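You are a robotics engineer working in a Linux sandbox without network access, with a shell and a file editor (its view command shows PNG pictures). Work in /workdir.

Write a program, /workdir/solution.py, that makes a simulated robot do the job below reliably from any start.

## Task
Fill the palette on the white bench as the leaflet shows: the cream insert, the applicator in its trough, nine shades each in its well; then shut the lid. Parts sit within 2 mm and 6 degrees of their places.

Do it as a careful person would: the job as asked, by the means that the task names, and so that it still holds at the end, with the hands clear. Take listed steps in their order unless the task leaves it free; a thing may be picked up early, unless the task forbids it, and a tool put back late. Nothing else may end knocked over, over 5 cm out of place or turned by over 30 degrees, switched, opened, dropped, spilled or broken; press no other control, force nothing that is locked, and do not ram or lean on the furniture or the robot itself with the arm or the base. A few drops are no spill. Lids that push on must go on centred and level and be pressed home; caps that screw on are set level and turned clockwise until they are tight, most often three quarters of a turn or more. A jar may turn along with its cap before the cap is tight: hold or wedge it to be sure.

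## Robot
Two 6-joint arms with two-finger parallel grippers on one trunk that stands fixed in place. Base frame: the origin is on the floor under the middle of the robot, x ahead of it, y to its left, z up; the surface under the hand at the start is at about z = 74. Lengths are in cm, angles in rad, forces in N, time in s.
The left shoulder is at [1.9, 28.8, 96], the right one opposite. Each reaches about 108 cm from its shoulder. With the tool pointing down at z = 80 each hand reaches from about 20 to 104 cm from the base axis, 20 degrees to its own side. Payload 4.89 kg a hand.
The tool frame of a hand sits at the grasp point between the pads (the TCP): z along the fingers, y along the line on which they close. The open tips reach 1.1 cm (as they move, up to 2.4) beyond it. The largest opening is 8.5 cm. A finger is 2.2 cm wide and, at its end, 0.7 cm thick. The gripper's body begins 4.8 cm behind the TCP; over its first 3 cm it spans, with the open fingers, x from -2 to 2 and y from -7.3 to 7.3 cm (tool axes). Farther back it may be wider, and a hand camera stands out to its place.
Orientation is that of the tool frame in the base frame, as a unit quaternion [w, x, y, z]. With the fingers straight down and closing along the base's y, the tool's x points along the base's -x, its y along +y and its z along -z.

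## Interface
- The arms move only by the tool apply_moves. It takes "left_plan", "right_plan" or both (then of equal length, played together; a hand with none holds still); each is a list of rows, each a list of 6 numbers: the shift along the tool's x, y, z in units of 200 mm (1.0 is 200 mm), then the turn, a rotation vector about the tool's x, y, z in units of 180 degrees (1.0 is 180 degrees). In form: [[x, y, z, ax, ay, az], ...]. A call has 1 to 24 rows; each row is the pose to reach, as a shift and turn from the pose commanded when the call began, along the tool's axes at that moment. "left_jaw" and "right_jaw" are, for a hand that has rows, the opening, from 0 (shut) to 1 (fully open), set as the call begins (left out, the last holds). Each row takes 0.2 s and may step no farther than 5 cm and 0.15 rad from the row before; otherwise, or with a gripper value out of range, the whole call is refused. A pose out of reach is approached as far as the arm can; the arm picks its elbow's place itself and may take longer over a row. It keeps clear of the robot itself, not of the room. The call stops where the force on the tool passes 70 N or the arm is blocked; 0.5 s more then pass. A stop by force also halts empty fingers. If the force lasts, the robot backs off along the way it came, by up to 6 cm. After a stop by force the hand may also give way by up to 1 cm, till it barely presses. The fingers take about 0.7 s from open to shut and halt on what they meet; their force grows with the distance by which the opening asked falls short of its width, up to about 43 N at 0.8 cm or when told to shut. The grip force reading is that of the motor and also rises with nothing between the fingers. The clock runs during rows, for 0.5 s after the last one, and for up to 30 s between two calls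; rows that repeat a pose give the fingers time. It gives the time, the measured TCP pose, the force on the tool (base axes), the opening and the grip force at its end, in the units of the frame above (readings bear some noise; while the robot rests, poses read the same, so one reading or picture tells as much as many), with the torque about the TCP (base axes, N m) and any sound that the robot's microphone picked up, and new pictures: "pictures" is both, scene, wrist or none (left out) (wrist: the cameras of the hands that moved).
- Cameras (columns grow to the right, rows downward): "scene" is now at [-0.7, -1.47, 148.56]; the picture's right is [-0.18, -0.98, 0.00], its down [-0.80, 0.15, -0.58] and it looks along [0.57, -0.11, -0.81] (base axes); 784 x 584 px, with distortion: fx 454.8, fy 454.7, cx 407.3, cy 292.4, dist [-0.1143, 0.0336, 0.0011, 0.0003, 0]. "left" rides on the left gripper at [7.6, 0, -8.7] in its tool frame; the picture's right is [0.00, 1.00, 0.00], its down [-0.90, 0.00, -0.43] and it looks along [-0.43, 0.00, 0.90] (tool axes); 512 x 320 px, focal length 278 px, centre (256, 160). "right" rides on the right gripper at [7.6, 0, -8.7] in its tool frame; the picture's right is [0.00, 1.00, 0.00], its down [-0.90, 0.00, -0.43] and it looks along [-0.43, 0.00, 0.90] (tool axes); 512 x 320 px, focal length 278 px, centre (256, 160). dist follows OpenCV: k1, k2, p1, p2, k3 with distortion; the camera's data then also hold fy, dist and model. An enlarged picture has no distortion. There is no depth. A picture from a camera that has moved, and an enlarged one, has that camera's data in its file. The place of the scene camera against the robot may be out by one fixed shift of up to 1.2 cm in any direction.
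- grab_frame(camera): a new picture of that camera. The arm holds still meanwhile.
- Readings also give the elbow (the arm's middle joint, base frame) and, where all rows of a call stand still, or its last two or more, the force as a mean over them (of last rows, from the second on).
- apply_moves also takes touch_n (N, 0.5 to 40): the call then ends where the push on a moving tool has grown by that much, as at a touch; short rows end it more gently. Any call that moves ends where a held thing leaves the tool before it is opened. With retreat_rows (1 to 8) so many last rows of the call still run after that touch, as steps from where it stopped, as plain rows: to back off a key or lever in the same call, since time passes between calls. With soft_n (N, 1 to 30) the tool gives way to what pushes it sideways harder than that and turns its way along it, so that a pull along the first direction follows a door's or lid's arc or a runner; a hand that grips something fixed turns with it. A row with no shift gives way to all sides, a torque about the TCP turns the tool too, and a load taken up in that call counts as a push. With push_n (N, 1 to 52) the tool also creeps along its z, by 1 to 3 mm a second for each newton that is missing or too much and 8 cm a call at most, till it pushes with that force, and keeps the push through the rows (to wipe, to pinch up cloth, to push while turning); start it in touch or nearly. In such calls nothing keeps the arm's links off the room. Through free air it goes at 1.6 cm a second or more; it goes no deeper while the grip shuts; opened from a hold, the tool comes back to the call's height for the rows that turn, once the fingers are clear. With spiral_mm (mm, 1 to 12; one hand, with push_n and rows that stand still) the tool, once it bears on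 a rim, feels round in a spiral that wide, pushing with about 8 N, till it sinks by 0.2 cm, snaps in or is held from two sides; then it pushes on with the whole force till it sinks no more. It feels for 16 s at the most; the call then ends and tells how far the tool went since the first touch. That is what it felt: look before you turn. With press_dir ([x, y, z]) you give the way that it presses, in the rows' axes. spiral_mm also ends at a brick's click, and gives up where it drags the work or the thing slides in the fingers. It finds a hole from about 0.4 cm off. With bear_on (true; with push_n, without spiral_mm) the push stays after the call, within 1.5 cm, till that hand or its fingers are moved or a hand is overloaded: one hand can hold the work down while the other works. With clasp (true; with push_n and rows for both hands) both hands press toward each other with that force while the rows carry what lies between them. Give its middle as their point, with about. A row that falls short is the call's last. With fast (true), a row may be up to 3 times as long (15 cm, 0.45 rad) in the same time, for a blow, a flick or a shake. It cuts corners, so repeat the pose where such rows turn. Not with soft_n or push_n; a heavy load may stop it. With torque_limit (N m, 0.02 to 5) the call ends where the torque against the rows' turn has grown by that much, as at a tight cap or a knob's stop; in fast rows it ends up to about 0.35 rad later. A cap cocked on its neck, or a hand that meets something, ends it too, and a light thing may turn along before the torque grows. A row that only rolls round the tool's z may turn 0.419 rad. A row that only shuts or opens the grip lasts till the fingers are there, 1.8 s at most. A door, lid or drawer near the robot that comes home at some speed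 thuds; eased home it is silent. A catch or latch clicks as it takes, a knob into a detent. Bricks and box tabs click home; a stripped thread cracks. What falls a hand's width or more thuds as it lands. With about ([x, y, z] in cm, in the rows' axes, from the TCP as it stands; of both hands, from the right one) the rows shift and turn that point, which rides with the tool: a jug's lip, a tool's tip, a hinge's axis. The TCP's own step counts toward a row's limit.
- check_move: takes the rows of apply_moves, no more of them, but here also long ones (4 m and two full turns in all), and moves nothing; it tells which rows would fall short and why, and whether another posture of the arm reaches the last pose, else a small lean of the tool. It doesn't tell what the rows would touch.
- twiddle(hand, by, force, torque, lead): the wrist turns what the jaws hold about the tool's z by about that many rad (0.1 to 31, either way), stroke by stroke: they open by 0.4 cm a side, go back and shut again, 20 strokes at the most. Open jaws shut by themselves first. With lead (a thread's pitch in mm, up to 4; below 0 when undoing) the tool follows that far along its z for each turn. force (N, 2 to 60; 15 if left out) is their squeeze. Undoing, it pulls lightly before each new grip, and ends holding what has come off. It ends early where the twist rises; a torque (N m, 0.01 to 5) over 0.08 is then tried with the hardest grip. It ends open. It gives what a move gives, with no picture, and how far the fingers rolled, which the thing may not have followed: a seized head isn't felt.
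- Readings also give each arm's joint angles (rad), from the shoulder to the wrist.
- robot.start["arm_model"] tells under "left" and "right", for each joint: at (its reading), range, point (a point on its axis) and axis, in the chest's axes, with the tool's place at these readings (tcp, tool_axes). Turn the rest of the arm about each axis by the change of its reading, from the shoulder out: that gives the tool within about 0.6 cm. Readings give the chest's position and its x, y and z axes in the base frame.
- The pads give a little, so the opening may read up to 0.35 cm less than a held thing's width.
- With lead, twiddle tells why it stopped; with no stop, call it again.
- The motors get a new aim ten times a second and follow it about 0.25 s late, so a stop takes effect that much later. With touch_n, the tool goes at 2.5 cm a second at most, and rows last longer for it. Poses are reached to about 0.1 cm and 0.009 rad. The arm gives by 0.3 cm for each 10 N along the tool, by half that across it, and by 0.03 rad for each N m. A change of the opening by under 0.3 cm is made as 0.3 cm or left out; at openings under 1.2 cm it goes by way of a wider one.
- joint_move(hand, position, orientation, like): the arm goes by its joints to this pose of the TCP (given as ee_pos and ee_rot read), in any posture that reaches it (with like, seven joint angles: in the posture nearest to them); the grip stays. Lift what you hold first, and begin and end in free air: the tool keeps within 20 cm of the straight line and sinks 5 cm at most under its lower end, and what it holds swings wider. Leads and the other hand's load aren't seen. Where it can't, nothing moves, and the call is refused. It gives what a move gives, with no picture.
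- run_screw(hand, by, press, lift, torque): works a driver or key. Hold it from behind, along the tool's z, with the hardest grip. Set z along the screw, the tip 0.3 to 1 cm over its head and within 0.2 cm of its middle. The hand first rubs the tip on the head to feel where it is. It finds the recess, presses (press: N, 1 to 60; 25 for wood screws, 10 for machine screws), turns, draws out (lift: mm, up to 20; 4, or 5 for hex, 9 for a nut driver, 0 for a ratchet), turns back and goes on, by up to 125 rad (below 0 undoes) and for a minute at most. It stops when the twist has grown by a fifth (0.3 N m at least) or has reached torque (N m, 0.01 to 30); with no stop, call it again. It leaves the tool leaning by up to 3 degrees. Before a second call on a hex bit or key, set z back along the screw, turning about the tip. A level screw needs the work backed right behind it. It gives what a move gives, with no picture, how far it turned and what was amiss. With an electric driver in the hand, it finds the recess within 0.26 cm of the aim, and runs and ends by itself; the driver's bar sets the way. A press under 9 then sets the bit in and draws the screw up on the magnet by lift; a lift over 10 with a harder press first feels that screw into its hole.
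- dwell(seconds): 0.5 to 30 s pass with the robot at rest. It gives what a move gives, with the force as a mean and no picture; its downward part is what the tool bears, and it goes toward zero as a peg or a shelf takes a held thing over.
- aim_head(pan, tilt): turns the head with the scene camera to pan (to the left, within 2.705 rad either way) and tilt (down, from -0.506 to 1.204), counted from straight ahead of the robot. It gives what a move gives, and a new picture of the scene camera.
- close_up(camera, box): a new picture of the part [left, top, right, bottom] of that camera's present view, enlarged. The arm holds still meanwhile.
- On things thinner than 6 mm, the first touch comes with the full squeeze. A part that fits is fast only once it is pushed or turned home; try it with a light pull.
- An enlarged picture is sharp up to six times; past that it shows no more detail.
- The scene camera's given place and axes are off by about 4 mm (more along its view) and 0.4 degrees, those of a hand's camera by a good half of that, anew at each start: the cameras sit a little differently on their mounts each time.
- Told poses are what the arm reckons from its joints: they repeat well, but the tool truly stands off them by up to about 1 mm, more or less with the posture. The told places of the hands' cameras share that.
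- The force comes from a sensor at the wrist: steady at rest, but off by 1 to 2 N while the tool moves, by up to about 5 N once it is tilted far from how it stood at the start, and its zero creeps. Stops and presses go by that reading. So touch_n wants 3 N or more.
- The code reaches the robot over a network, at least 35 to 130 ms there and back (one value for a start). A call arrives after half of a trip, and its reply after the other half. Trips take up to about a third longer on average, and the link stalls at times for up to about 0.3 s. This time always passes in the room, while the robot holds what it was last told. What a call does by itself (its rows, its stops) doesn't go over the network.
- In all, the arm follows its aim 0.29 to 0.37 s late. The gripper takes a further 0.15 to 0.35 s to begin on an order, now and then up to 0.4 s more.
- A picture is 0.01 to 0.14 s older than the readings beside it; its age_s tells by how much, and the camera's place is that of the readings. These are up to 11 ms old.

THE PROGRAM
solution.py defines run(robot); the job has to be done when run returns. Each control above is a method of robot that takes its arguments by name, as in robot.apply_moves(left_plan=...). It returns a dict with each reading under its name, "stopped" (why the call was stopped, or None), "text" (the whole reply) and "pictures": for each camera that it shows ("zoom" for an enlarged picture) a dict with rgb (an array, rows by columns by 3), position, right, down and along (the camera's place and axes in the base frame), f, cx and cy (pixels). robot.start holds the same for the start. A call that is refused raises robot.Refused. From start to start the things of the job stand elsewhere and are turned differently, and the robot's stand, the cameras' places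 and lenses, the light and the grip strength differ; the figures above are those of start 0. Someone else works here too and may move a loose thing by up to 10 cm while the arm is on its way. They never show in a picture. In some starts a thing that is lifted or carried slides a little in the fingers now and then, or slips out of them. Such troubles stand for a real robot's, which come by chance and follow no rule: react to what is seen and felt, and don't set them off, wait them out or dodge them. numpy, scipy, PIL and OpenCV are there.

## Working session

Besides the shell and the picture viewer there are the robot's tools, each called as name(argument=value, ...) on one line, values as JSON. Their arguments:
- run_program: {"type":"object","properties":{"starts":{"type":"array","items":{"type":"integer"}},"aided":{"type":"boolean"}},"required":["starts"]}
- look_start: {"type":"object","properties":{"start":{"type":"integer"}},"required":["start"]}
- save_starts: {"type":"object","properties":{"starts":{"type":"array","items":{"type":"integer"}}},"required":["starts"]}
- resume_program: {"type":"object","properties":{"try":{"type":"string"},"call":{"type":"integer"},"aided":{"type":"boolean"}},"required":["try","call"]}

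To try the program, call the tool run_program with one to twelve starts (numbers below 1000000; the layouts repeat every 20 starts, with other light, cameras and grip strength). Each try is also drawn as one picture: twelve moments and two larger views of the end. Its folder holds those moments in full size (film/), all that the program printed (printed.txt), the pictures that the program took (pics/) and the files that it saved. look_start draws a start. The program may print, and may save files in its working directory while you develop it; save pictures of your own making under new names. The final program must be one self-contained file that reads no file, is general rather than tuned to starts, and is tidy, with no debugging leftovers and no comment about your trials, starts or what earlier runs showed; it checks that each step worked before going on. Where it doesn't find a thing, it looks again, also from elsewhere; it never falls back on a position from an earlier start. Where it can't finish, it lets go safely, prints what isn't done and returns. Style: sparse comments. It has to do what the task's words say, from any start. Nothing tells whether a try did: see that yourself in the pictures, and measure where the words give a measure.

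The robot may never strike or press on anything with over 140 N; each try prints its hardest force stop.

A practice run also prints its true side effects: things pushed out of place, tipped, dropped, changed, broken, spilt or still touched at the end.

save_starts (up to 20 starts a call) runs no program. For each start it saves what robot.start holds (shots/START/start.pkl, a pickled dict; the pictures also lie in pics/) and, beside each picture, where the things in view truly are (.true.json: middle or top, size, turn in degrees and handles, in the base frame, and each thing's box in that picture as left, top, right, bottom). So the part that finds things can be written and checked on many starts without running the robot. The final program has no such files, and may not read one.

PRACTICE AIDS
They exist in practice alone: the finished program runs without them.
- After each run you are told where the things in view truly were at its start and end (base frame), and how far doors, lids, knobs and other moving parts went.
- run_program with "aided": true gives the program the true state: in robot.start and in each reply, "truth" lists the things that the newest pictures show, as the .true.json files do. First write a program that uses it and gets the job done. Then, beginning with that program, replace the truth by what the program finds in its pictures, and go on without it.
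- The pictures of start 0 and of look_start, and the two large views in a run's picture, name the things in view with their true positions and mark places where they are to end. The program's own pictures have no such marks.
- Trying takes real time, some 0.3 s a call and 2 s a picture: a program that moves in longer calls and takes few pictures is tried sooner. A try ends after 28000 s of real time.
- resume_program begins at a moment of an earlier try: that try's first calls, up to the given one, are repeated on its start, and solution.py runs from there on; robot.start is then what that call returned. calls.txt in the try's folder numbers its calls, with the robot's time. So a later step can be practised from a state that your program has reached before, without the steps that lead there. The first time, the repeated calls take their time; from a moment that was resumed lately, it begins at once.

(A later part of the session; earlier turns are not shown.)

```bash
cd /workdir && sed -n 1,340p src/c_job.py
```

```text
# ---------------------------------------------------------------- the job

CARRY_HEIGHT, DROP_HEIGHT = 1.4, 0.1
SAFE_HEIGHT = 13.5
OVER_LEAFLET = BENCH + 33
FREE = (0.3, 0.3, 0.6, 0.2, 0.2, 0.1)
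LEVEL = (0.15, 0.15, 0.01, 0.001, 0.001, 0.01)
LOOKALIKES = {"peach": "cocoa", "cocoa": "peach"}


class Stuck(Exception):
    """The job can't go on."""


def yaws_like(yaw, period):
    """The wrist's turns that match a yaw, those with the camera toward the robot first."""
    period = period or np.pi / 12
    return sorted((y for y in wrap(yaw, period) + period * np.arange(-12, 13) if abs(y) < 2.2), key=abs)


def lid_edge(angle, length=LID_LENGTH):
    return np.array([0.0, HINGE_Y - length * np.cos(angle), length * np.sin(angle)])


OPEN_LID = np.array([lid_edge(LID_OPEN, length) + [x, 0, 0] for length in np.linspace(0.5, LID_LENGTH, 15)
                     for x in np.linspace(-PALETTE_HALF[0], PALETTE_HALF[0], 13)])


def lid_gap(palette, poses, boxes):
    lid = palette(OPEN_LID)
    return min(inside_boxes(pose.local(lid), boxes).min() for pose in poses)


def over_rim(points):
    """Which points, in the palette's frame, lie over it but not over its pocket."""
    in_pocket = np.abs(points[:, :2] - [0, POCKET_Y]).max(1) < POCKET_HALF
    return (np.abs(points[:, :2]) < PALETTE_HALF).all(1) & ~in_pocket


def best_of(fits):
    return max(fits, key=lambda found: found[1])


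class Job:
    def __init__(self, robot):
        self.robot = robot
        self.hands = [Hand(robot, name, robot.start) for name in ("left", "right")]
        self.seen, self.false_leads = {}, []
        self.drawn = np.zeros(3)
        self.left_to_do = [INSERT, APPLICATOR, *PANS]

    @property
    def palette(self):
        return self.seen["palette"]

    @property
    def safe(self):
        """The height of the grasp point at which the fingers pass over the open lid."""
        return BENCH + PALETTE_HEIGHT + SAFE_HEIGHT

    def place_of(self, hand, part):
        """Where a part's frame is to end."""
        if part is PALETTE:
            offset = np.zeros(3)
        elif part is APPLICATOR:
            offset = [0, TROUGH_Y, -0.5]
        else:
            offset = WELLS.get(part.name, 0) + np.array([0, POCKET_Y, -POCKET_DEPTH - part.heights[0]])
        return self.palette.at_height(hand.rim) @ Pose.level(offset, 0)

    # ------------------------------------------------------------ getting about

    def rise(self, hand):
        if hand.tips < BENCH + PALETTE_HEIGHT + 0.8:
            hand.lift_off()
        if hand.aim.p[2] < self.safe - 0.5:
            hand.go_to_height(self.safe)

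    def park(self, hand):
        for _ in range(3):
            if hand.parked:
                return
            self.rise(hand)
            drawn_back = Pose.level([min(hand.aim.p[0], 55), *hand.aim.p[1:]], hand.aim.yaw)
            hand.parked = hand.go(drawn_back, Pose.level([55, 45 * hand.side, BENCH + 40], 0))
        if not hand.parked:
            raise Stuck(f"the {hand.name} arm can't get out of the way")

    def nearer_hand(self, point):
        divide = self.palette.p[1] + 2 if "palette" in self.seen else 0.0
        hand, other = self.hands if point[1] > divide else self.hands[::-1]
        self.park(other)
        return hand

    def hand_for(self, point):
        hand = self.nearer_hand(point)
        if hand.rim is None:
            self.prepare(hand)
        return hand

    def fly(self, hand, goal, **options):
        """Over the lid to a pose, and gently down. Tells whether nothing was in the way."""
        self.rise(hand)
        level = max(self.safe, goal.p[2], hand.aim.p[2] if hand.aim.p[0] > 66 else 0)
        arrived = hand.go(hand.aim.at_height(max(level, hand.aim.p[2])), goal.at_height(level),
                          goal.at_height(max(self.safe, goal.p[2])), rest=1, **options)
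        return arrived and (goal.p[2] >= self.safe or hand.go(goal, step=1, rest=1, touch_n=5))

    def look_down(self, hand, point, yaw, half=None, height=0.0, past=3.0, aside=0.0, **options):
        self.fly(hand, Pose.level([*point[:2], self.safe + height], yaw).advanced([past, aside, 0]), **options)
        return hand.look(point, half) if half else hand.look()

    def look_from_high(self, hand, point, half, aside=0.0):
        return self.look_down(hand, point, 0.0, half, OVER_LEAFLET - self.safe, -3, aside)

    def route(self, hand, goal, boxes):
        """The lowest short way to the goal that keeps clear of the lid."""
        start = hand.aim
        margin = min(1.2, lid_gap(self.palette, (start, goal), boxes) - 0.15)

        def clear(path):
            return all(lid_gap(self.palette, between(a, b, 2), boxes) > margin for a, b in zip([start] + path, path))

        if clear([goal]):
            return [goal]
        level = max(start.p[2], goal.p[2])
        around = self.palette(grid(np.arange(-18, 19, 3), np.arange(-3, 31, 3)))
        stops = [np.array([*p[:2], level + rise]) for p in around for rise in (0, 3, 6)
                 if np.hypot(*p[:2]) > 33 and p[0] < max(start.p[0], goal.p[0]) + 6]
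        stops.sort(key=lambda p: apart(p, start.p) + apart(p, goal.p) + 6 * (p[2] - level))
        for stop in stops:
            for yaw in (start.yaw, goal.yaw):
                if clear([Pose.level(stop, yaw), goal]):
                    return [Pose.level(stop, yaw), goal]
        return [start.at_height(self.safe + 1), goal.at_height(self.safe + 1), goal]

    def carry(self, hand, part, held, goal):
        boxes = np.r_[hand_boxes(hand.width), part.boxes(held)]
        for stop in self.route(hand, goal, boxes):
            if not hand.go(stop, step=3, rest=1) or not hand.holds(part):
                return False
        return True

    # ------------------------------------------------------------ finding things

    def avoided(self, part):
        others = [self.seen[name].p for name in self.seen if name == LOOKALIKES.get(part.name)]
        return others + [place for name, place in self.false_leads if name == part.name]

    def lies_there(self, part, pose):
        """Whether views from several sides agree on a find, which they don't on a print on the leaflet."""
        hand, centre = self.nearer_hand(pose.p), np.array([*pose.p[:2], BENCH + 1.0])
        places = []
        for aside in (-8, 8, 0):
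            match = part.spot(self.look_from_high(hand, centre, max(part.half) + 3, aside), centre, 2.5)
            if match and any(apart(match[1].p, place) < 1.0 for place in places):
                return True
            places += [match[1].p] if match else []
        return False

    def best_match(self, part, searches):
        last = self.seen.get(part.name)
        for _ in range(3):
            matches = [match for view, centre, radius in searches
                       if (match := part.spot(view, centre, radius, self.avoided(part)))]
            if not matches:
                break
            score, pose = max(matches, key=lambda match: match[0] - (apart(match[1].p, last.p) / 150 if last else 0))
            if score > 0.8 or self.lies_there(part, pose):
                self.seen[part.name] = pose
                return True
            self.false_leads.append((part.name, pose.p))
        return False

    def survey(self, parts, pan=0.0):
        """Looks over the bench with the head camera."""
        for hand in self.hands:
            self.park(hand)
        frame = View(picture_of(self.robot.aim_head(pan=pan, tilt=0.92)))
        searches = []
        for y in (36, 0, -36):
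            centre = np.array([57, y, BENCH + 1.4])
            reply = self.robot.close_up(camera="scene", box=zoom_box(frame, frame.camera, centre, 26))
            searches.append((View(picture_of(reply), frame.white), centre, 27))
        return all([self.best_match(part, searches) for part in parts])

    def sweep(self, part):
        """Looks over the bench with the hands' cameras."""
        searches = []
        for hand, other in (self.hands, self.hands[::-1]):
            self.park(other)
            for x, y in itertools.product((40, 58, 74), (6, 34)):
                centre = np.array([x, y * hand.side, BENCH + 1.0])
                searches.append((self.look_from_high(hand, centre, 16), centre, 16))
        return self.best_match(part, searches)

    def search(self, part, hand=None):
        """Looks for a part from several sides of where it was, then all over the bench."""
        self.false_leads = []
        if part.name in self.seen and hand:
            centre = np.array([*self.seen[part.name].p[:2], BENCH + 1.0])
            for yaw, past in ((0, -3), (1.5, -3), (-1.5, -3), (0, -10)):
                view = self.look_down(hand, centre, yaw, 14, height=9, past=past)
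                if self.best_match(part, [(view, centre, 13)]):
                    return
        if not (self.survey([part]) or self.sweep(part) or self.survey([part], 0.4) or self.survey([part], -0.4)):
            raise Stuck(f"the {part.name} is nowhere to be seen")

    def measure_palette(self, hand, load=NO_BOXES):
        for past in (-2, -2, 1, -5, -2):
            guess = self.palette.at_height(hand.rim or BENCH + PALETTE_HEIGHT)
            view = self.look_down(hand, guess.p, yaws_like(guess.yaw, QUARTER)[0], past=past).hidden_by(load)
            match = PALETTE.spot(view, guess.p, 12)
            if match and apart(match[1].p, guess.p) > 3:
                self.seen["palette"] = match[1]
            elif match:
                depth = 0.03 if hand.rim else 0.4
                pose, share = fit([view], PALETTE.outline, match[1], (0.3, 0.3, depth, 0.002, 0.002, 0.05), 0.5)
                if share > 0.6:
                    self.seen["palette"] = Pose.level([*pose.p[:2], guess.p[2]], pose.yaw)
                    return view
            else:
                self.search(PALETTE)
                self.park(self.hands[hand is self.hands[0]])
        raise Stuck("the palette can't be measured")

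    def touch_front(self, hand, height):
        """Sets the fingertips on the palette's front wall, or on the lid over it. Gives their height."""
        yaw = yaws_like(self.palette.yaw + QUARTER, np.pi)[0]
        above = tips_at(self.palette([0, TROUGH_Y, height + 0.9]), yaw, 2.6)
        return hand.tips if self.fly(hand, above, width=2.6) and hand.feel_down_to(above.p[2] - 1.8) else None

    def prepare(self, hand):
        """Feels the rim's height and learns, from views of the palette, how the camera sits on the hand."""
        for _ in range(3):
            hand.white = self.measure_palette(hand).white
            rim = self.touch_front(hand, 0.0)
            if rim is None:
                continue
            centre, yaw = self.palette.at_height(rim).p, yaws_like(self.palette.yaw, QUARTER)[0]
            hand.lift_off()
            hand.go(hand.aim.moved(3.5 * UP), Pose.level(centre + 7 * UP, yaw), rest=1)
            views = [hand.look()] + [self.look_down(hand, centre, turn, 10, past=-1) for turn in (1.4, 0, -1.4)]
            matches = [PALETTE.spot(view, centre, 2) for view in views]
            if all(matches):
                mount, pose, share = calibrate([(view, match[1]) for view, match in zip(views, matches)],
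                                               PALETTE.outline, self.palette.at_height(rim))
                if share > 0.75:
                    hand.mount, hand.rim, self.seen["palette"] = mount, rim, pose
                    return
        raise Stuck(f"the {hand.name} camera can't be checked against the palette")

    # ------------------------------------------------------------ picking up

    def grips(self, hand, part, pose, palette, missed=()):
        """The hand's poses for taking a part that keep clear of the lid, the best first."""
        yaws, shifts = yaws_like(pose.yaw, part.period), [0.0]
        if part is INSERT:
            # Fingers closing on the ribs that lie on the tray's rails would take the tray along.
            rails = self.rails_bearing(pose)
            yaws, shifts = [yaw for yaw in yaws if abs(wrap(yaw - rails, np.pi)) > QUARTER / 2], [0.0, -PITCH, PITCH]
        swing = pose.swing * min(1.0, 0.6 / pose.tilt) if part.leans_much(pose) else 0 * UP
        uphill = np.cross(UP, pose.swing) / pose.tilt if part in PANS and pose.tilt > 0.09 else 0 * UP
        rated = []
        for yaw, shift in itertools.product(yaws, shifts):
            along = spin(UP * yaw)[:, 0] @ uphill
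            tips = Pose.leaning(pose.p, yaw, swing).advanced([shift + 0.5 * along, -hand.middle, -part.depth])
            goal = tips.advanced(UP * tip_reach(part.width))
            gap = lid_gap(palette, [goal.moved(UP * rise) for rise in (0, 2.5, 5.5)], hand_boxes(part.opening))
            fingers = palette.local(tips(tip_corners(part.opening)))
            blocked = over_rim(fingers).any() and fingers[:, 2].min() < -0.1
            tried = sum(apart(goal.p, old.p) < 1.5 and abs(wrap(yaw - old.yaw, np.pi)) < 0.5 for old in missed)
            cost = 0.3 * abs(yaw) + 0.5 * abs(shift) + 4 * (uphill @ uphill - along ** 2)
            if gap > 0.4:
                rated.append((cost + (gap < 1.2) + 3 * blocked + 2.5 * tried, goal))
        return [goal for _, goal in sorted(rated, key=lambda pair: pair[0])]

    def rails_bearing(self, insert):
        """The rails under the insert point to the nearest pan."""
        ways = [self.seen[pan.name].p - insert.p for pan in PANS if pan.name in self.seen]
        x, y, _ = min(ways, key=np.linalg.norm, default=insert.R[:, 0])
        return np.arctan2(y, x)

    def slide_palette(self, hand, shift):
        """Draws the palette over the bench with the fingertips on its front wall."""
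        self.measure_palette(hand)
        start = self.palette.p
        if self.touch_front(hand, 0.0) is not None:
            hand.go(hand.aim.moved(-0.2 * UP))
            hand.go(hand.aim.moved(shift), step=0.4, rest=1)
            self.seen["palette"] = self.palette.moved(shift)
        self.measure_palette(hand)
        self.drawn += (self.palette.p - start) * [1, 1, 0]

    def make_room(self, hand, part, pose, attempt):
        away = spin(UP * (0, 0.7, -0.7)[attempt % 3]) @ -self.palette.R[:, 1]
        needed = (d for d in np.arange(0.5, 8, 0.5) if self.grips(hand, part, pose, self.palette.moved(away * d)))
        self.slide_palette(hand, away * (next(needed, 4.0) + 0.3))

    def measure(self, part, views, guesses, spread=FREE, reach=0.3, slack=0.03):
        """A loose part's pose, which may be tilted, and how well it fits."""
        fits = [fit(facing, part.outline, guess, spread, reach, slack) for guess in guesses
                if (facing := [view for view in views if view.faces(guess)])]
        fits = [(part.upright(pose), share) for pose, share in fits
                if part not in PANS or any(part.likeness(view, pose) for view in views)]
        return best_of(fits + [(None, 0.0)])

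    def locate(self, hand, part, yaw, closely):
        """Measures a part from over the lid, if need be from several sides. Gives the views that show it."""
        centre, size = self.seen[part.name].p, max(part.half)
        if not closely:
            view = self.look_down(hand, centre, yaw, size + 2.8, past=4 - size * 0.6)
            match = part.spot(view, centre, 2.8, self.avoided(part))
            if match and match[0] > 0.6:
                pose, share = fit([view], part.outline, match[1], (0.3, 0.3, 1.0, 0.01, 0.01, 0.1))
                if share > 0.6:
                    self.seen[part.name] = part.upright(pose)
                    return [view]
        centre = np.array([*centre[:2], hand.rim])
        views = [self.look_down(hand, centre, turn, size + 4.5, past=-2) for turn in hand.sides]
        guesses = [Pose(view.at_height(match[1].p, hand.rim + height), match[1].R)
                   for view, leaning in itertools.product(views, (False, True))
                   if (match := part.spot(view, centre, 4.5, self.avoided(part), leaning))
                   for height in (-0.7, -0.1, 0.5)]
        pose, share = self.measure(part, views, guesses)
        if share < 0.55:
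            return []
        self.seen[part.name] = pose
        return views

    def on_perch(self, hand, part, view, pose):
        """The finer pose of a part that rests in its tray as it should, else the pose as it is."""
        perch = hand.rim + part.perch
        if abs(pose.p[2] - perch) > 0.3 or part.leans_much(pose) or apart(pose.p, self.palette.p) < 9:
            return pose
        level, share = fit([view], part.outline, Pose.level(view.at_height(pose.p, perch), pose.yaw), LEVEL, 0.15)
        return level if share > 0.6 else pose
```

```bash
cd /workdir && sed -n 340,670p src/c_job.py
```

```text
    def pick(self, part, fumbled):
        """Finds a part and grips it. Gives the hand and the part's pose in it."""
        shifts, missed = 0, []
        for attempt in range(12):
            if part.name not in self.seen:
                self.search(part)
            hand = self.hand_for(self.seen[part.name].p)
            options = self.grips(hand, part, self.seen[part.name], self.palette)
            if options or fumbled:
                views = self.locate(hand, part, options[0].yaw if options else 0.0, fumbled or attempt > 2)
                if not views:
                    self.search(part, hand)
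                    continue
                options = self.grips(hand, part, self.seen[part.name], self.palette, missed)
            pose = self.seen[part.name]
            if fumbled and part in PANS and apart(pose.p, self.place_of(hand, part).p) < 0.15:
                return hand, None
            if not options:
                self.make_room(hand, part, pose, shifts)
                shifts += 1
                continue
            top = max(part.corners(pose)[:, 2].max(), hand.rim + 0.5)
            above = tips_at(np.array([*pose.p[:2], top + 1.5]), options[0].yaw, part.opening)
            if not self.fly(hand, above, width=part.opening):
                self.measure_palette(hand)
                continue
            near = hand.look(pose.p, max(part.half) + 1)
            if near.faces(pose):
                pose, share = self.measure(part, [*views, near], [pose])
                if share < 0.65 or fit([near], part.outline, pose, LEVEL, 0.15)[1] < 0.5:
                    continue
                self.seen[part.name] = pose = self.on_perch(hand, part, near, pose)
            options = self.grips(hand, part, pose, self.palette, missed)
            options = [goal for goal in options if abs(goal.yaw - above.yaw) < 0.3]
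            if options:
                missed.append(options[0])
                if held := self.grip(hand, part, pose, options[0], 0.27 if len(missed) < 4 else 0.12):
                    return hand, held
        raise Stuck(f"the {part.name} can't be picked up")

    def grip(self, hand, part, pose, goal, least):
        """Takes a part if the fingertips get at least that far down its sides. Gives its pose in the hand."""
        above = goal.advanced(UP * (part.depth + 0.5 + np.sin(min(pose.tilt, 0.6))))
        hand.go(above.at_height(max(above.p[2], hand.aim.p[2])), above)
        touched = hand.feel_to(goal)
        raised = 0.0 if part.leans_much(pose) else pose.tilt
        if hand.pose.local(pose.p)[2] + raised + tip_reach(part.width) > least:
            if touched:
                hand.go(hand.aim.advanced(UP * (tip_reach(part.width) - tip_reach(part.opening))))
            hand.set_jaw(part.squeeze)
            if hand.holds(part):
                held = hand.pose.inverse() @ pose
                return Pose.leaning([held.p[0], hand.middle, held.p[2]], 0, held.swing)
            hand.set_jaw(part.opening)
        return None

    # ------------------------------------------------------------ putting in

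    def in_hand(self, hand, view, part, held):
        """Measures the held part anew, for it may have slid in the fingers."""
        expected = hand.pose @ held
        pose, share = fit([view], part.held_outline, expected, (0.06, 0.06, 0.01, 0.003, 0.01, 0.02), 0.2)
        if share < 0.6 or abs(expected.change_to(pose)[0]) > 0.12:
            starts = [expected.moved(-slide * UP).nudged(np.r_[0, 0, 0, 0, lean, 0])
                      for slide in (0.2, 0.5, -0.2) for lean in (0, -0.3, 0.3)]
            pose, share = best_of([fit([view], part.held_outline, start, (0.02, 0.05, 0.3, 0.003, 0.15, 0.02), 0.25)
                                   for start in starts])
        if share < 0.55:
            return held
        held = hand.pose.inverse() @ pose
        hand.middles.append(held.p[1])
        return Pose([held.p[0], hand.middle, held.p[2]], held.R)

    def find_place(self, hand, view, part):
        """Measures a part's place on the edges around it. None if they aren't where they were."""
        base = INSERT if part in PANS else PALETTE
        expected = self.place_of(hand, base)
        pose, share = fit([view], base.outline, expected, LEVEL)
        if share < 0.92:
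            starts = [expected.advanced(shift) for shift in grid(*[(0, -0.35, 0.35)] * 2)]
            pose, share = best_of([fit([view], base.outline, start, LEVEL) for start in starts])
        if share < (0.85 if base is INSERT else 0.65):
            return None
        return pose @ expected.inverse() @ self.place_of(hand, part)

    def follow(self, hand, part, place):
        """Takes note of where the palette stands, from where a part's place was found."""
        self.seen["palette"] = mean_pose([place @ self.place_of(hand, part).inverse() @ self.place_of(hand, PALETTE)])

    def sight(self, hand, part, held):
        """Measures the held part and its place from close by. Gives the part's pose and whether the place shows."""
        view = hand.look(hand.pose([-0.6, 0, -2.4]), max(3.0, part.half[0] * 1.1))
        held = self.in_hand(hand, view, part, held)
        if part not in PANS:
            view = hand.look()
        place = self.find_place(hand, view.hidden_by(part.boxes(held)), part)
        if place:
            self.follow(hand, part, place)
        return held, place is not None

    def stand_over(self, hand, part, held, yaw, height):
        """The hand's pose that has the part level over its place and nothing lower than `height` over the rim."""
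        place = self.place_of(hand, part)
        yaw += wrap(place.yaw - held.yaw - yaw, part.period) if part.period else 0.0
        axes = spin(UP * yaw) @ spin(-held.swing * part.leans_much(held))
        middle = axes @ held(UP * sum(part.heights) / 2)
        return Pose([*(place.p - middle)[:2], hand.rim + height - hand.lowest(axes, part, held)], axes)

    def line_up(self, hand, part, held, yaw):
        """Lowers a part to just over its place and trims its stand on what the camera shows."""
        goal = self.stand_over(hand, part, held, yaw, DROP_HEIGHT)
        hand.go(goal.at_height(hand.aim.p[2]))
        hand.go(goal.moved(0.6 * UP), step=1)
        if hand.feel_down_to(goal.p[2], 0.15):
            return False, held
        for _ in range(3):
            hand.settle(goal)
            if not hand.holds(part):
                break
            held, _ = self.sight(hand, part, held)
            goal = self.stand_over(hand, part, held, yaw, DROP_HEIGHT)
            error = hand.pose.change_to(goal)
            if np.hypot(*error[:2]) < 0.04 and abs(error[5]) * part.half[0] < 0.04 and error[2] < 0.1:
                break
        return hand.holds(part), held

    def put_in(self, hand, part, held):
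        """Carries a part to its place and lets it go there, unless it is lost on the way."""
        for _ in range(6):
            hand.go_to_height(hand.rim + CARRY_HEIGHT - hand.lowest(hand.aim.R, part, held), step=0.6)
            if not hand.holds(part):
                return
            yaw = yaws_like(self.palette.yaw, part.period or QUARTER)[0]
            lookout = self.stand_over(hand, part, held, yaw, CARRY_HEIGHT)
            if not self.carry(hand, part, held, lookout):
                continue
            if part is INSERT:
                # Right over the pocket, the insert would hide its edges.
                hand.go(lookout.moved(self.palette.R @ [0.9, -0.9, -0.6]), step=1, rest=1)
            held, found = self.sight(hand, part, held)
            if not found or PALETTE.rim_share(hand.look().hidden_by(part.boxes(held)), self.palette) < 0.6:
                self.measure_palette(hand, part.boxes(held))
                self.fly(hand, self.stand_over(hand, part, held, yaw, CARRY_HEIGHT))
                continue
            ready, held = self.line_up(hand, part, held, yaw)
            if ready:
                if part is INSERT:
                    hand.feel_down_to(hand.aim.p[2] - 0.1 - POCKET_DEPTH)
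                hand.set_jaw(max(part.width + 0.4, 1.3))
                return
        raise Stuck(f"the {part.name} can't be brought to its place")

    def inspect(self, hand, part, half):
        """Views of a part's place from three sides, each set right on the edges around that place."""
        for _ in range(2):
            views = [self.look_down(hand, self.place_of(hand, part).p, yaw, half, past=-3) for yaw in hand.sides]
            found = {view: place for view in views if (place := self.find_place(hand, view, part))}
            if len(found) > 1:
                self.follow(hand, part, mean_pose(list(found.values())))
                for view, place in found.items():
                    view.camera = self.place_of(hand, part) @ place.inverse() @ view.camera
                return list(found)
            self.measure_palette(hand)
        return []

    def check(self, hand, part, views):
        """A part's pose in the views, or None if it isn't near its place."""
        place = self.place_of(hand, part)
        pose, share = self.measure(part, views, [place], (0.2, 0.2, 0.3, 0.1, 0.1, 0.05), 0.2, 0.005)
        if share < 0.75:
            guesses = [match[1] for view in views if (match := part.spot(view, place.p + 0.2 * UP, 1.5))]
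            pose, share = best_of([(pose, share), self.measure(part, views, guesses, FREE, 0.3, 0.005)])
        if share < 0.5:
            return None
        if part is APPLICATOR and pose.p[2] < place.p[2] + 0.45:
            pose, _ = fit(views, part.outline, Pose.level([*pose.p[:2], place.p[2]], pose.yaw), LEVEL, 0.2, 0.005)
        return pose

    def is_seated(self, hand, part, pose):
        place = self.place_of(hand, part)
        highest = pose.p[2] + part.half[0] * pose.tilt
        return apart(pose.p, place.p) < 0.14 and highest < place.p[2] + 0.19

    def shove_home(self, hand, part, pose, place):
        """Cages a pan that rests on the ribs, shoves it over its well and, if it is askew, pinches it square."""
        off = place.local(pose.p)[:2] - PAN_HALF * (place.R.T @ pose.R[:, 2])[:2]
        axis = int(abs(off[1]) > abs(off[0]))
        yaw = yaws_like(place.yaw + QUARTER * (1 - axis), np.pi)[0]
        skew = abs(wrap(pose.yaw - place.yaw, QUARTER)) if part.period else 0.0
        play = 0.3 + PAN_HALF * (np.cos(skew) + np.sin(skew) - 1)
        opening = part.width + 2 * play
        well = Pose.level([*place.p[:2], hand.rim + 0.04 + tip_reach(opening)], yaw).advanced([0, -hand.middle, 0])
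        x, y, _ = well.local(pose.p) - [0, hand.middle, 0]
        start = well.advanced([x, y, 0])
        if not self.fly(hand, start.moved(UP), width=opening):
            return
        hand.settle(start.moved(0.5 * UP))
        if hand.feel_down_to(start.p[2]) and hand.tips > hand.rim + 0.12:
            return
        hand.creep_to(well.advanced([x, -(play + 0.05) * np.sign(well.R[:, 1] @ place.R[:, axis] * off[axis]), 0]))
        if skew > 0.04:
            hand.creep_to(well.advanced([x, 0, tip_reach(part.width) - tip_reach(opening)]))
            hand.set_jaw(part.squeeze)
            hand.set_jaw(opening)

    def roll_home(self, hand, pose, place):
        """Rolls the applicator in its trough with one fingertip; the other hangs outside the palette."""
        yaw, opening = yaws_like(place.yaw, np.pi)[0], 3.4
        x, y, _ = place.local(pose.p)
        finger = np.clip(y, -0.3, 0.3)
        above = tips_at(place([x, finger - opening / 2 - 0.35, 1.2]), yaw, opening)
        if self.fly(hand, above, width=opening) and hand.feel_down_to(above.p[2] - 1.1, 0.06):
            hand.go(hand.aim.moved(place.R @ [-x, np.clip(-2 * y, -0.35 - finger, 0.35 - finger), 0]), step=0.1, rest=1)

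    def seat(self, hand, part):
        """Checks a part that was let go and nudges it home if need be."""
        for nudges in range(6):
            views = self.inspect(hand, part, max(part.half) + 2)
            pose = self.check(hand, part, views) if views else None
            if pose is None:
                return False
            self.seen[part.name], place = pose, self.place_of(hand, part)
            if self.is_seated(hand, part, pose):
                return True
            if part in PANS and apart(pose.p, place.p) < 1.2 and nudges < 5:
                self.shove_home(hand, part, pose, place)
            elif part is APPLICATOR and pose.p[2] < hand.rim - 0.2 and nudges < 5:
                self.roll_home(hand, pose, place)
            else:
                return False

    def fill(self, part, fumbled):
        for tries in range(7):
            hand, held = self.pick(part, fumbled or tries > 0)
            if held:
                self.put_in(hand, part, held)
                self.seen[part.name] = Pose.level((hand.pose @ held).at_height(hand.rim).p, hand.pose.yaw)
                if hand.width < part.width + 0.2:
                    hand.set_jaw(part.opening)
            if apart(self.seen[part.name].p, self.place_of(hand, part).p) < 3 and self.seat(hand, part):
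                self.left_to_do.remove(part)
                return
        raise Stuck(f"the {part.name} won't sit in its place")

    def go_over(self):
        """Looks whether every part still sits in its place, and puts back on the list any that doesn't."""
        hand = self.hand_for(self.palette.p)
        views = self.inspect(hand, INSERT, 8)
        for part in (INSERT, APPLICATOR, *PANS):
            pose = self.check(hand, part, views) if views else None
            if not (pose and self.is_seated(hand, part, pose)) and not self.seat(hand, part):
                self.left_to_do.append(part)

    # ------------------------------------------------------------ the lid

    def swing_lid(self, hand):
        """Forks the fingers over the lid's edge, lifts it past upright and lets it down."""
        opening, yaw = 5.0, yaws_like(self.palette.yaw, np.pi)[0]

        def fork(degrees, side):
            angle = np.radians(degrees)
            depth = 1.6 if degrees > 45 else min(1.6, opening * np.tan(angle) - 0.3)
            return tips_at(self.palette(lid_edge(angle) - [0, side * (opening / 2 - 0.2), depth]), yaw, opening)

        if not self.fly(hand, fork(140, 0.6), width=opening):
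            return
        hand.go(*[fork(degrees, 1) for degrees in range(140, 79, -10)], step=1)
        hand.go(*[fork(degrees, -1) for degrees in (60, 50, 40, 30, 20, 15, 10, 6)], step=0.7)
        hand.go(hand.aim.moved(-1.5 * self.palette.R[:, 1]), step=0.3)

    def press_lid(self, hand):
        """Presses the lid's front until it is home. Tells whether it is."""
        if self.touch_front(hand, 2.0) is None and not hand.feel_down_to(hand.aim.p[2] - 2.0):
            return False
        if hand.tips < hand.rim + LID_SHUT_HEIGHT / 2:
            return False
        for _ in range(14):
            if hand.lift > 42 or (hand.lift > 10 and hand.clicked and hand.tips < hand.rim + LID_SHUT_HEIGHT + 0.1):
                break
            hand.go(hand.aim.moved(-0.25 * UP), step=0.1, rest=1)
        hand.go(hand.aim.moved(1.5 * UP), step=0.2)
        return hand.feel_down_to(hand.aim.p[2] - 2.0) and abs(hand.tips - hand.rim - LID_SHUT_HEIGHT) < 0.15

    def shut_lid(self):
        for _ in range(3):
            hand = self.hand_for(self.palette(lid_edge(LID_OPEN)))
            self.measure_palette(hand)
            hand.clicked = False
            self.swing_lid(hand)
            if self.press_lid(hand):
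                return
        raise Stuck("the lid won't shut")

    # ------------------------------------------------------------ the whole

    def do(self):
        self.survey([PALETTE, *self.left_to_do])
        if "palette" not in self.seen:
            self.search(PALETTE)
        for again in (False, True):
            for part in list(self.left_to_do):
                self.fill(part, again)
            if np.linalg.norm(self.drawn) > 4:
                self.slide_palette(self.hand_for(self.palette.p), -0.6 * self.drawn)
            self.go_over()
            if not self.left_to_do:
                self.shut_lid()
                return
        raise Stuck("not all parts stay in their places")

    def let_go(self):
        for hand in self.hands:
            if hand.grip > 5 and hand.width > 0.4:
                hand.feel_down_to(BENCH + tip_reach(hand.width), 0.2)
                hand.set_jaw(hand.width + 1)
            self.park(hand)


def run(robot):
    job = Job(robot)
    try:
        job.do()
    except (Stuck, robot.Refused) as reason:
        undone = [part.name for part in job.left_to_do] + ["lid"]
        print(f"Stopped: {reason}. Not done: {', '.join(undone)}.")
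    job.let_go()
```

```bash
cd /workdir && cat src/d_debug.py; cat sm.py tr.sh vw.py ov.py ed.py; ls runs | tail -20; cat layouts.txt | head -60
```

```text
# ======== development only
import pickle, functools, time, traceback
np.set_printoptions(suppress=True, linewidth=200, precision=3)
LOG = []; TRUE = {}; OUT = open('trace.txt', 'w'); STATE = dict(calls=0, depth=0)
def _f(v):
    if isinstance(v, Pose): return '<%.2f %.2f %.2f y%.1f t%.3f>' % (*v.p, np.degrees(v.yaw), v.tilt)
    if isinstance(v, (Part, Hand)): return v.name
    if isinstance(v, View): return 'V%s' % getattr(v, 'n', '')
    if isinstance(v, (tuple, list)): return '(' + ' '.join(map(_f, v)) + ')'
    if isinstance(v, (float, np.floating)): return '%.2f' % v
    if isinstance(v, np.ndarray): return str(v.round(3)) if v.size < 8 else 'arr'
    if isinstance(v, (Job, Outline)): return ''
    return str(v)
def note(*a):
    print('[%d]' % STATE['calls'] + ' ' * STATE['depth'], *map(_f, a), file=OUT, flush=True)
def _wrap(owner, name, before=False):
    raw = owner.__dict__[name] if isinstance(owner, type) else owner[name]
    static = isinstance(raw, staticmethod); fn = raw.__func__ if static else raw
    def w(*a, **k):
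        if before: note('>', name, *a)
        STATE['depth'] += 1
        try: r = fn(*a, **k)
        finally: STATE['depth'] -= 1
        note('<', name, *(() if before else a), '->', r); return r
    if isinstance(owner, type): setattr(owner, name, staticmethod(w) if static else w)
    else: owner[name] = w
for n in 'fill search sweep survey prepare make_room shove_home locate roll_home swing_lid go_over lies_there'.split(): _wrap(Job, n, True)
for n in 'measure measure_palette touch_front on_perch grip in_hand find_place check is_seated press_lid route put_in'.split(): _wrap(Job, n)
_wrap(globals(), 'fit'); _wrap(globals(), 'calibrate'); _wrap(Hand, 'feel_to'); _wrap(Hand, 'creep_to'); _wrap(Part, 'spot')
_init = View.__init__
def _vinit(self, picture, white=None, mount=np.zeros(6), tool=None, boxes=None):
    _init(self, picture, white, mount, tool, boxes); self.n = len(LOG)
    LOG.append(dict(pic=dict(picture, rgb=cv2.imencode('.png', picture['rgb'])[1]), white=white, mount=mount, tool=tool and (tool.p, tool.R), boxes=boxes))
View.__init__ = _vinit
def true_of(part):
    key = {'insert': 'well insert'}.get(part.name, part.name)
    for n, o in TRUE.items():
        if key in n: return o
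_ih = Job.in_hand
def _in(self, hand, view, part, held):
    r = _ih(self, hand, view, part, held); o = true_of(part)
    if o: note('TRUE held', part.name, hand.pose.local(np.array(o['centre']) - UP * sum(part.heights) / 2), 'tilt', o['tilt'], 'est', r)
    return r
Job.in_hand = _in
_settle = Hand.settle
def _s(self, goal, *a):
    c = STATE['calls']; _settle(self, goal, *a); note('settle', STATE['calls'] - c, self.pose.change_to(goal))
Hand.settle = _s
_jaw = Hand.set_jaw
def _j(self, w):
    _jaw(self, w); note('jaw', w, '->', self.width, self.grip, 'lift', self.lift, self.pose)
Hand.set_jaw = _j
class Spy:
    def __init__(s, r): s.r = r; s.start = r.start; s.Refused = r.Refused
    def __getattr__(s, n):
        def call(**k):
            r = getattr(s.r, n)(**k); STATE['calls'] += 1
            for o in r.get('truth', []): TRUE[o['name']] = o
            h = [l for l in r.get('text', '').splitlines() if 'heard' in l or 'short' in l]
            if h or (r.get('stopped') and 'touch_n' not in k): note('!!', (r.get('stopped') or '')[:110], *[x[:150] for x in h])
            return r
        return call
def _errors():
    pal = TRUE['papaya palette']; ins = true_of(INSERT); out = []
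    yaw = np.radians(ins['yaw'] + wrap(pal['yaw'] - ins['yaw'], 90) / 2 + 90 * round((pal['yaw'] - ins['yaw']) / 90))
    F = Pose.level(pal['centre'], yaw)
    for part in [INSERT, APPLICATOR] + PANS:
        o = true_of(part); want = [0, TROUGH_Y, 0.1] if part is APPLICATOR else WELLS.get(part.name, 0) + np.array([0, POCKET_Y, 0.3])
        e = F.local(np.array(o['centre'])) - want
        out.append('%s %.2f%s' % (part.name[:4], np.hypot(*e[:2]), '' if abs(e[2]) < 0.05 else ' z%+.1f' % e[2]))
    return ' '.join(out) + ' pal %s %s' % (pal['centre'][:2], pal['yaw'])
def _end(robot):
    r = robot.grab_frame(camera='scene')
    if 'truth' in r:
        for o in r['truth']: TRUE[o['name']] = o
        note('END', _errors())
_sl = Job.shut_lid
def _shut(self):
    if TRUE: note('BEFORE LID', _errors())
    _sl(self)
Job.shut_lid = _shut
_run = run
def run(robot):
    try: _run(Spy(robot))
    except Exception: print(traceback.format_exc()[-900:])
    try: _end(robot)
    except Exception as e: note('END failed', e)
    pickle.dump(LOG, open('views.pkl', 'wb'))
"""summary of tries: sm.py 014"""
import sys,glob,re,os
for d in sorted(glob.glob('runs/'+sys.argv[1]+'*'),key=lambda s:int(s.split('start')[-1])):
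    if not os.path.exists(d+'/trace.txt'): continue
    out=[];cur=''
    for l in open(d+'/trace.txt'):
        c=l[1:l.index(']')] if l.startswith('[') else '?'
        if m:=re.search(r'> fill\s+(\w+)',l): out.append(' '+m[1][:4]+':')
        elif ' END ' in l or 'BEFORE LID' in l and 0: out.append('\n      '+l.split(']',1)[1].strip())
        elif '> shove' in l: out.append('P')
        elif '> roll' in l: out.append('R')
        elif '> make_room' in l: out.append('D')
        elif '> search' in l: out.append('S')
        elif '> sweep' in l: out.append('W')
        elif '> lies_there' in l: out.append('l')
        elif '> go_over' in l: out.append(' OVER:')
        elif '> swing' in l: out.append(' LID:')
        elif '< grip' in l: out.append('g' if 'None' not in l else 'G!')
        elif '< is_seated' in l: out.append('+' if 'True' in l else '-')
        elif '< check' in l and 'None' in l: out.append('?')
        elif '< press_lid' in l: out.append('+' if 'True' in l else '-')
        elif '< find_place' in l and 'None' in l: out.append('f')
        elif '< touch_front' in l and 'None' in l and ' 0.00 ' in l: out.append('t')
        elif 'left the tool' in l: out.append('[LOST@%s]'%c)
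        elif '!!' in l: out.append('{%s@%s}'%(l.split('!!')[1].strip()[:38],c))
        elif m:=re.search(r'in_hand.*<(\S+) \S+ (\S+) y\S+ t(\S+)> -> <(\S+) \S+ (\S+) y\S+ t(\S+)>',l):
            if abs(float(m[2])-float(m[5]))>0.08: out.append('(z%+.2f@%s)'%(float(m[5])-float(m[2]),c))
    print(d[5:],''.join(out))
#!/bin/bash
# tr.sh run from to [all]
if [ -z "$4" ]; then F='< fit|< spot'; else F='^$'; fi
grep -Ev "$F" runs/$1/trace.txt | awk -F'[][]' -v a=${2:-0} -v b=${3:-9999} '$2>=a && $2<=b' | sed 's/   */ /g; s/ t0.000//g' | cut -c1-${W:-170}
import sys, pickle, cv2, numpy as np
from PIL import Image, ImageDraw
def show(run, ids, out='/tmp/v.png', cols=3, scale=1.0):
    L = pickle.load(open(f'{run}/views.pkl','rb'))
    ims=[]
    for i in ids:
        im=Image.fromarray(cv2.imdecode(L[i]['pic']['rgb'],1))
        k=512*scale/im.width
        im=im.resize((int(im.width*k),int(im.height*k)),Image.LANCZOS)
        ImageDraw.Draw(im).text((3,3),f'V{i}',fill=(0,255,0)); ims.append(im)
    w=max(i.width for i in ims); h=max(i.height for i in ims)
    W=Image.new('RGB',(w*cols,h*((len(ims)+cols-1)//cols)))
    for k,i in enumerate(ims): W.paste(i,((k%cols)*w,(k//cols)*h))
    W.save(out)
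if __name__=='__main__':
    import glob
    run=glob.glob('runs/'+sys.argv[1]+'*')[0] if '_' not in sys.argv[1] else 'runs/'+sys.argv[1]
    show(run,[int(a) for a in sys.argv[4:]],cols=int(sys.argv[2]),scale=float(sys.argv[3]))
import pickle, cv2, numpy as np, glob, sys
src=''.join(open('/workdir/src/'+f).read() for f in ('a_vision.py','b_hand.py','c_job.py'))
exec(src, globals())
np.set_printoptions(suppress=True, linewidth=200, precision=3)
def P(x,y,z,yaw): return Pose.level([x,y,z],np.radians(yaw))
def fmt(v): return '<%.2f %.2f %.2f y%.1f t%.3f>' % (*v.p, np.degrees(v.yaw), v.tilt)
_c={}
def getview(run,i):
    if run not in _c: _c[run]=pickle.load(open(glob.glob('/workdir/runs/'+run+'*')[0]+'/views.pkl','rb'))
    d=_c[run][i]; pic=dict(d['pic'],rgb=cv2.imdecode(d['pic']['rgb'],1))
    v=View(pic,d['white'],d['mount'],Pose(*d['tool']) if d['tool'] else None,d['boxes']); v.rgb=pic['rgb']; return v
def draw(view,poses,outline,traces=(),k=2,gain=1.0):
    im=cv2.resize(np.clip(view.rgb*gain,0,255).astype(np.uint8),None,fx=k,fy=k,interpolation=cv2.INTER_CUBIC)
    for pose,col in zip(poses,[(0,255,0),(0,255,255),(255,0,255)]):
        for p in view.pixels(pose(outline.points[:,::4].reshape(-1,3))):
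            cv2.circle(im,tuple(int(round(x)) for x in (p+.5)*k-.5),1,col,-1)
    for t in traces:
        for p in t.pixels: cv2.drawMarker(im,tuple(int(round(x)) for x in (p+.5)*k-.5),(255,255,255),cv2.MARKER_TILTED_CROSS,7)
    return im
def save(ims,cols=2,out='/tmp/v.png'):
    h=max(i.shape[0] for i in ims); w=max(i.shape[1] for i in ims)
    W=np.zeros((h*((len(ims)+cols-1)//cols),w*cols,3),np.uint8)
    for k,i in enumerate(ims): W[k//cols*h:k//cols*h+i.shape[0],k%cols*w:k%cols*w+i.shape[1]]=i
    cv2.imwrite(out,W[...,::-1])
BY={p.name:p for p in PANS+[INSERT,APPLICATOR,PALETTE]}
def sub(p, pairs):
    p='/workdir/src/'+p
    s=open(p).read()
    for a,b in pairs:
        assert s.count(a)==1, (s.count(a), a)
        s=s.replace(a,b)
    open(p,'w').write(s)
014_start0
014_start2
014_start3
014_start9
015_start0
015_start9
016_start11
016_start12
016_start13
016_start14
016_start8
017_start14
018_start14
019_start14
020_start14
021_start11
021_start12
021_start14
021_start16
021_start17
--- 0 [59.71, 11.23, 103.45] [57.43, -48.03, 104.7] [-0.183, 0.949] [-0.01, 0.01, 96.01]
   papaya palette [48.0, -8.3, 74.6] [12.4, 14.5, 1.2] -127.0 [74.0, 75.2]
   nine well insert [59.9, -35.1, 75.4] [10.9, 10.9, 0.3] -90.0 [75.3, 75.6]
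   square ivory matte pan [42.1, 27.3, 75.5] [2.6, 2.6, 0.4] -85.0 [75.3, 75.6]
   round peach metallic pan [50.5, -35.1, 75.5] [2.6, 2.6, 0.4] -90.0 [75.3, 75.6]
   square lemon shimmer pan [44.5, -28.3, 75.5] [2.6, 2.6, 0.4] -90.0 [75.3, 75.6]
   square pink metallic pan [49.2, 14.3, 75.5] [2.6, 2.6, 0.4] -85.0 [75.3, 75.6]
   round coral red matte pan [42.7, 20.6, 75.5] [2.6, 2.6, 0.4] -85.0 [75.3, 75.6]
   square marigold satin pan [44.4, -41.9, 75.5] [2.6, 2.6, 0.4] -90.0 [75.3, 75.6]
   square lilac matte pan [48.1, 27.8, 75.5] [2.6, 2.6, 0.4] -85.0 [75.3, 75.6]
   round berry glitter pan [50.5, -28.3, 75.5] [2.6, 2.6, 0.4] -90.0 [75.3, 75.6]
   round cocoa satin pan [43.2, 13.8, 75.5] [2.6, 2.6, 0.4] -85.0 [75.3, 75.6]
   sponge applicator [58.3, 21.8, 75.6] [0.7, 0.7, 10.1] -175.0 [75.2, 76.1]
   square lagoon matte pan [50.4, -41.9, 75.5] [2.6, 2.6, 0.4] -90.0 [75.3, 75.6]
   square fern shimmer pan [48.6, 21.0, 75.5] [2.6, 2.6, 0.4] -85.0 [75.3, 75.6]
   left eyeshadow tray [52.2, 21.3, 74.8] [28.0, 28.0, 1.7] -85.0 [74.0, 75.7]
   right eyeshadow tray [54.1, -35.1, 74.6] [28.0, 28.0, 1.3] -90.0 [74.0, 75.3]
--- 1 [55.86, 4.6, 102.35] [51.51, -44.75, 102.49] [-0.129, 0.979] [0.01, -0.0, 95.99]
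   papaya palette [42.5, -9.0, 74.6] [12.4, 14.5, 1.2] -174.0 [74.0, 75.2]
   nine well insert [56.2, -34.3, 75.4] [10.9, 10.9, 0.3] -86.0 [75.3, 75.6]
   square ivory matte pan [44.3, 30.7, 75.5] [2.6, 2.6, 0.4] -95.0 [75.3, 75.6]
   round peach metallic pan [46.8, -35.0, 75.5] [2.6, 2.6, 0.4] -86.0 [75.3, 75.6]
   square lemon shimmer pan [40.4, -28.6, 75.5] [2.6, 2.6, 0.4] -86.0 [75.3, 75.6]
   square pink metallic pan [49.2, 16.7, 75.5] [2.6, 2.6, 0.4] -95.0 [75.3, 75.6]
   round coral red matte pan [43.8, 24.0, 75.5] [2.6, 2.6, 0.4] -95.0 [75.3, 75.6]
   square marigold satin pan [41.3, -42.1, 75.5] [2.6, 2.6, 0.4] -86.0 [75.3, 75.6]
   square lilac matte pan [50.3, 30.3, 75.5] [2.6, 2.6, 0.4] -95.0 [75.3, 75.6]
   round berry glitter pan [46.4, -28.2, 75.5] [2.6, 2.6, 0.4] -86.0 [75.3, 75.6]
   round cocoa satin pan [43.2, 17.2, 75.5] [2.6, 2.6, 0.4] -95.0 [75.3, 75.6]
   sponge applicator [59.4, 22.7, 75.6] [0.7, 0.7, 10.1] 175.0 [75.2, 76.1]
   square lagoon matte pan [47.3, -41.7, 75.5] [2.6, 2.6, 0.4] -86.0 [75.3, 75.6]
   right eyeshadow tray [50.4, -34.7, 74.6] [28.0, 28.0, 1.3] -86.0 [74.0, 75.3]
   round cobalt metallic pan [40.8, -35.4, 75.5] [2.6, 2.6, 0.4] -86.0 [75.3, 75.6]
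```

```bash
cd /workdir && python3 sm.py 021; grep -n "go_over" runs/021_start12/trace.txt; tail -75 runs/021_start12/trace.txt | sed 's/   */ /g; s/ t0.000//g' | cut -c1-190
```

```text
021_start11 l inse:g[LOST@40]-g+ appl:g+ ivor:g
      END inse 0.07 appl 0.25 ivor 2.42 z+0.5 peac 24.56 z+0.6 lemo 21.06 z+0.6 pink 32.03 z+0.6 cora 38.12 z+0.6 mari 36.94 z+0.6 lila 42.09 z+0.6 berr 24.83 z+0.6 coco 27.84 z+0.6 pal [67.9, -14.9] 146.0
021_start12 l inse:g+ appl:g(z+0.18@103)+ ivor:g+ peac:g+ lemo:g+ pink:g+ cora:g+ mari:g+ lila:g+ berr:g+ coco:g+ OVER:++++-+-++++++SlSlSlSlSl
      END inse 0.05 appl 0.06 ivor 0.04 peac 0.14 lemo 0.08 pink 0.09 cora 0.05 mari 0.07 lila 0.04 berr 0.05 coco 0.01 pal [46.1, -6.2] 85.0
021_start14 l{left hand out of reach, approached as @9}{left hand out of reach, approached as @13} inse:g+ appl:g+ ivor:g-P-P-P-P-P+ peac:g+ lemo:Dg(z-0.11@316)+ pink:g+ cora:g+ mari:g+ lila:g-P-P-P-P-P-g
      END inse 0.06 appl 3.08 z+0.7 ivor 0.03 peac 0.08 lemo 0.09 pink 0.05 cora 0.10 mari 0.06 lila 0.17 z+0.7 berr 26.96 z+0.6 coco 19.13 z+0.6 pal [37.4, -8.3] -160.0
021_start16 l inse:g+ appl:g+ ivor:g+ peac:g+ lemo:g+ pink:g+ cora:g+ mari:g+ lila:g+ berr:g+ coco:g+ OVER:++++-+++-+-+++ LID:{heard: click@464}+
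      END inse 0.15 appl 0.11 ivor 0.06 peac 0.16 lemo 0.09 pink 0.14 cora 0.06 mari 0.14 lila 0.07 berr 0.13 coco 0.12 pal [58.5, 2.4] -178.0
021_start17 ll inse:g+ appl:g+ ivor:g+ peac:g+ lemo:DSlSlg+ pink:g+ cora:g+ mari:g-P+ lila:g+ berr:Dg+ coco:gff+ OVER:+-?++-+++-++++ appl:g+ OVER:++++-+-++-+-+++ LID:{heard: click@636}+
      END inse 0.11 appl 0.06 ivor 0.15 peac 0.18 lemo 0.15 pink 0.02 cora 0.05 mari 0.12 lila 0.15 berr 0.10 coco 0.09 pal [63.6, 1.7] -175.0
596:[444] > go_over 
675:[463] < go_over -> None
[463] < fit (V121 V122 V123) <48.16 -9.74 75.00 y85.5> (0.20 0.20 0.30 0.10 0.10 0.05) 0.20 0.01 -> (<48.08 -9.73 75.11 y84.9 t0.051> 0.81)
[463] < measure lilac (V121 V122 V123) (<48.16 -9.74 75.00 y85.5>) (0.20 0.20 0.30 0.10 0.10 0.05) 0.20 0.01 -> (<48.08 -9.73 75.11 y84.9 t0.051> 0.81)
[463] < check right lilac (V121 V122 V123) -> <48.08 -9.73 75.11 y84.9 t0.051>
[463] < is_seated right lilac <48.08 -9.73 75.11 y84.9 t0.051> -> True
[463] < fit (V121 V122 V123) <48.42 -6.35 75.00 y85.5> (0.20 0.20 0.30 0.10 0.10 0.05) 0.20 0.01 -> (<48.37 -6.39 75.08 y85.5 t0.012> 1.00)
[463] < measure berry (V121 V122 V123) (<48.42 -6.35 75.00 y85.5>) (0.20 0.20 0.30 0.10 0.10 0.05) 0.20 0.01 -> (<48.37 -6.39 75.08 y85.5 t0.012> 1.00)
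[463] < check right berry (V121 V122 V123) -> <48.37 -6.39 75.08 y85.5 t0.012>
[463] < is_seated right berry <48.37 -6.39 75.08 y85.5 t0.012> -> True
[463] < fit (V121 V122 V123) <48.69 -2.96 75.00 y85.5> (0.20 0.20 0.30 0.10 0.10 0.05) 0.20 0.01 -> (<48.65 -2.97 75.09 y85.5 t0.006> 1.00)
[463] < measure cocoa (V121 V122 V123) (<48.69 -2.96 75.00 y85.5>) (0.20 0.20 0.30 0.10 0.10 0.05) 0.20 0.01 -> (<48.65 -2.97 75.09 y85.5 t0.006> 1.00)
[463] < check right cocoa (V121 V122 V123) -> <48.65 -2.97 75.09 y85.5 t0.006>
[463] < is_seated right cocoa <48.65 -2.97 75.09 y85.5 t0.006> -> True
[463] < go_over -> None
[463] BEFORE LID inse 0.05 appl 0.06 ivor 0.04 peac 0.14 lemo 0.08 pink 0.09 cora 0.05 mari 0.07 lila 0.04 berr 0.05 coco 0.01 pal [46.1, -6.2] 85.0
[465] < spot palette V130 [46.082 -6.168 75.135] 12 -> None
[465] > search palette
[465] > survey (palette)
[470] < spot palette V132 [57. 36. 75.4] 27 () -> None
[470] < spot palette V133 [57. 0. 75.4] 27 () -> (0.72 <45.29 -6.29 75.40 y84.0>)
[470] < spot palette V134 [ 57. -36. 75.4] 27 () -> None
[470] > lies_there palette <45.29 -6.29 75.40 y84.0>
[472] < spot palette V135 [45.286 -6.286 75. ] 2.50 -> (0.92 <46.14 -6.29 75.00 y84.0>)
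[474] < spot palette V136 [45.286 -6.286 75. ] 2.50 -> (0.92 <46.14 -6.29 75.00 y84.0>)
[474] < lies_there -> True
[474] < survey -> True
[474] < search -> None
[476] < spot palette V137 [45.286 -6.286 75.135] 12 -> None
[476] > search palette
[476] > survey (palette)
[481] < spot palette V139 [57. 36. 75.4] 27 () -> None
[481] < spot palette V140 [57. 0. 75.4] 27 () -> (0.72 <45.29 -6.29 75.40 y84.0>)
[481] < spot palette V141 [ 57. -36. 75.4] 27 () -> None
[481] > lies_there palette <45.29 -6.29 75.40 y84.0>
[483] < spot palette V142 [45.286 -6.286 75. ] 2.50 -> (0.92 <46.14 -6.29 75.00 y84.0>)
[485] < spot palette V143 [45.286 -6.286 75. ] 2.50 -> (0.93 <46.14 -6.29 75.00 y84.0>)
[485] < lies_there -> True
[485] < survey -> True
[485] < search -> None
[487] < spot palette V144 [45.286 -6.286 75.135] 12 -> None
[487] > search palette
[487] > survey (palette)
[492] < spot palette V146 [57. 36. 75.4] 27 () -> None
[492] < spot palette V147 [57. 0. 75.4] 27 () -> (0.72 <45.29 -6.29 75.40 y84.0>)
[492] < spot palette V148 [ 57. -36. 75.4] 27 () -> None
[492] > lies_there palette <45.29 -6.29 75.40 y84.0>
[494] < spot palette V149 [45.286 -6.286 75. ] 2.50 -> (0.92 <46.14 -6.29 75.00 y84.0>)
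[496] < spot palette V150 [45.286 -6.286 75. ] 2.50 -> (0.93 <46.14 -6.29 75.00 y84.0>)
[496] < lies_there -> True
[496] < survey -> True
[496] < search -> None
[498] < spot palette V151 [45.286 -6.286 75.135] 12 -> None
[498] > search palette
[498] > survey (palette)
[503] < spot palette V153 [57. 36. 75.4] 27 () -> None
[503] < spot palette V154 [57. 0. 75.4] 27 () -> (0.72 <45.29 -6.29 75.40 y84.0>)
[503] < spot palette V155 [ 57. -36. 75.4] 27 () -> None
[503] > lies_there palette <45.29 -6.29 75.40 y84.0>
[505] < spot palette V156 [45.286 -6.286 75. ] 2.50 -> (0.92 <46.14 -6.29 75.00 y84.0>)
[507] < spot palette V157 [45.286 -6.286 75. ] 2.50 -> (0.93 <46.14 -6.29 75.00 y84.0>)
[507] < lies_there -> True
[507] < survey -> True
[507] < search -> None
[509] < spot palette V158 [45.286 -6.286 75.135] 12 -> None
[509] > search palette
[509] > survey (palette)
[514] < spot palette V160 [57. 36. 75.4] 27 () -> None
[514] < spot palette V161 [57. 0. 75.4] 27 () -> (0.72 <45.29 -6.29 75.40 y84.0>)
[514] < spot palette V162 [ 57. -36. 75.4] 27 () -> None
[514] > lies_there palette <45.29 -6.29 75.40 y84.0>
[516] < spot palette V163 [45.286 -6.286 75. ] 2.50 -> (0.92 <46.14 -6.29 75.00 y84.0>)
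[518] < spot palette V164 [45.286 -6.286 75. ] 2.50 -> (0.92 <46.14 -6.29 75.00 y84.0>)
[518] < lies_there -> True
[518] < survey -> True
[518] < search -> None
[519] END inse 0.05 appl 0.06 ivor 0.04 peac 0.14 lemo 0.08 pink 0.09 cora 0.05 mari 0.07 lila 0.04 berr 0.05 coco 0.01 pal [46.1, -6.2] 85.0
```

```bash
cd /workdir && python3 vw.py 021_start12 2 1.2 130 137 135 121
```

```text
(no output)
```

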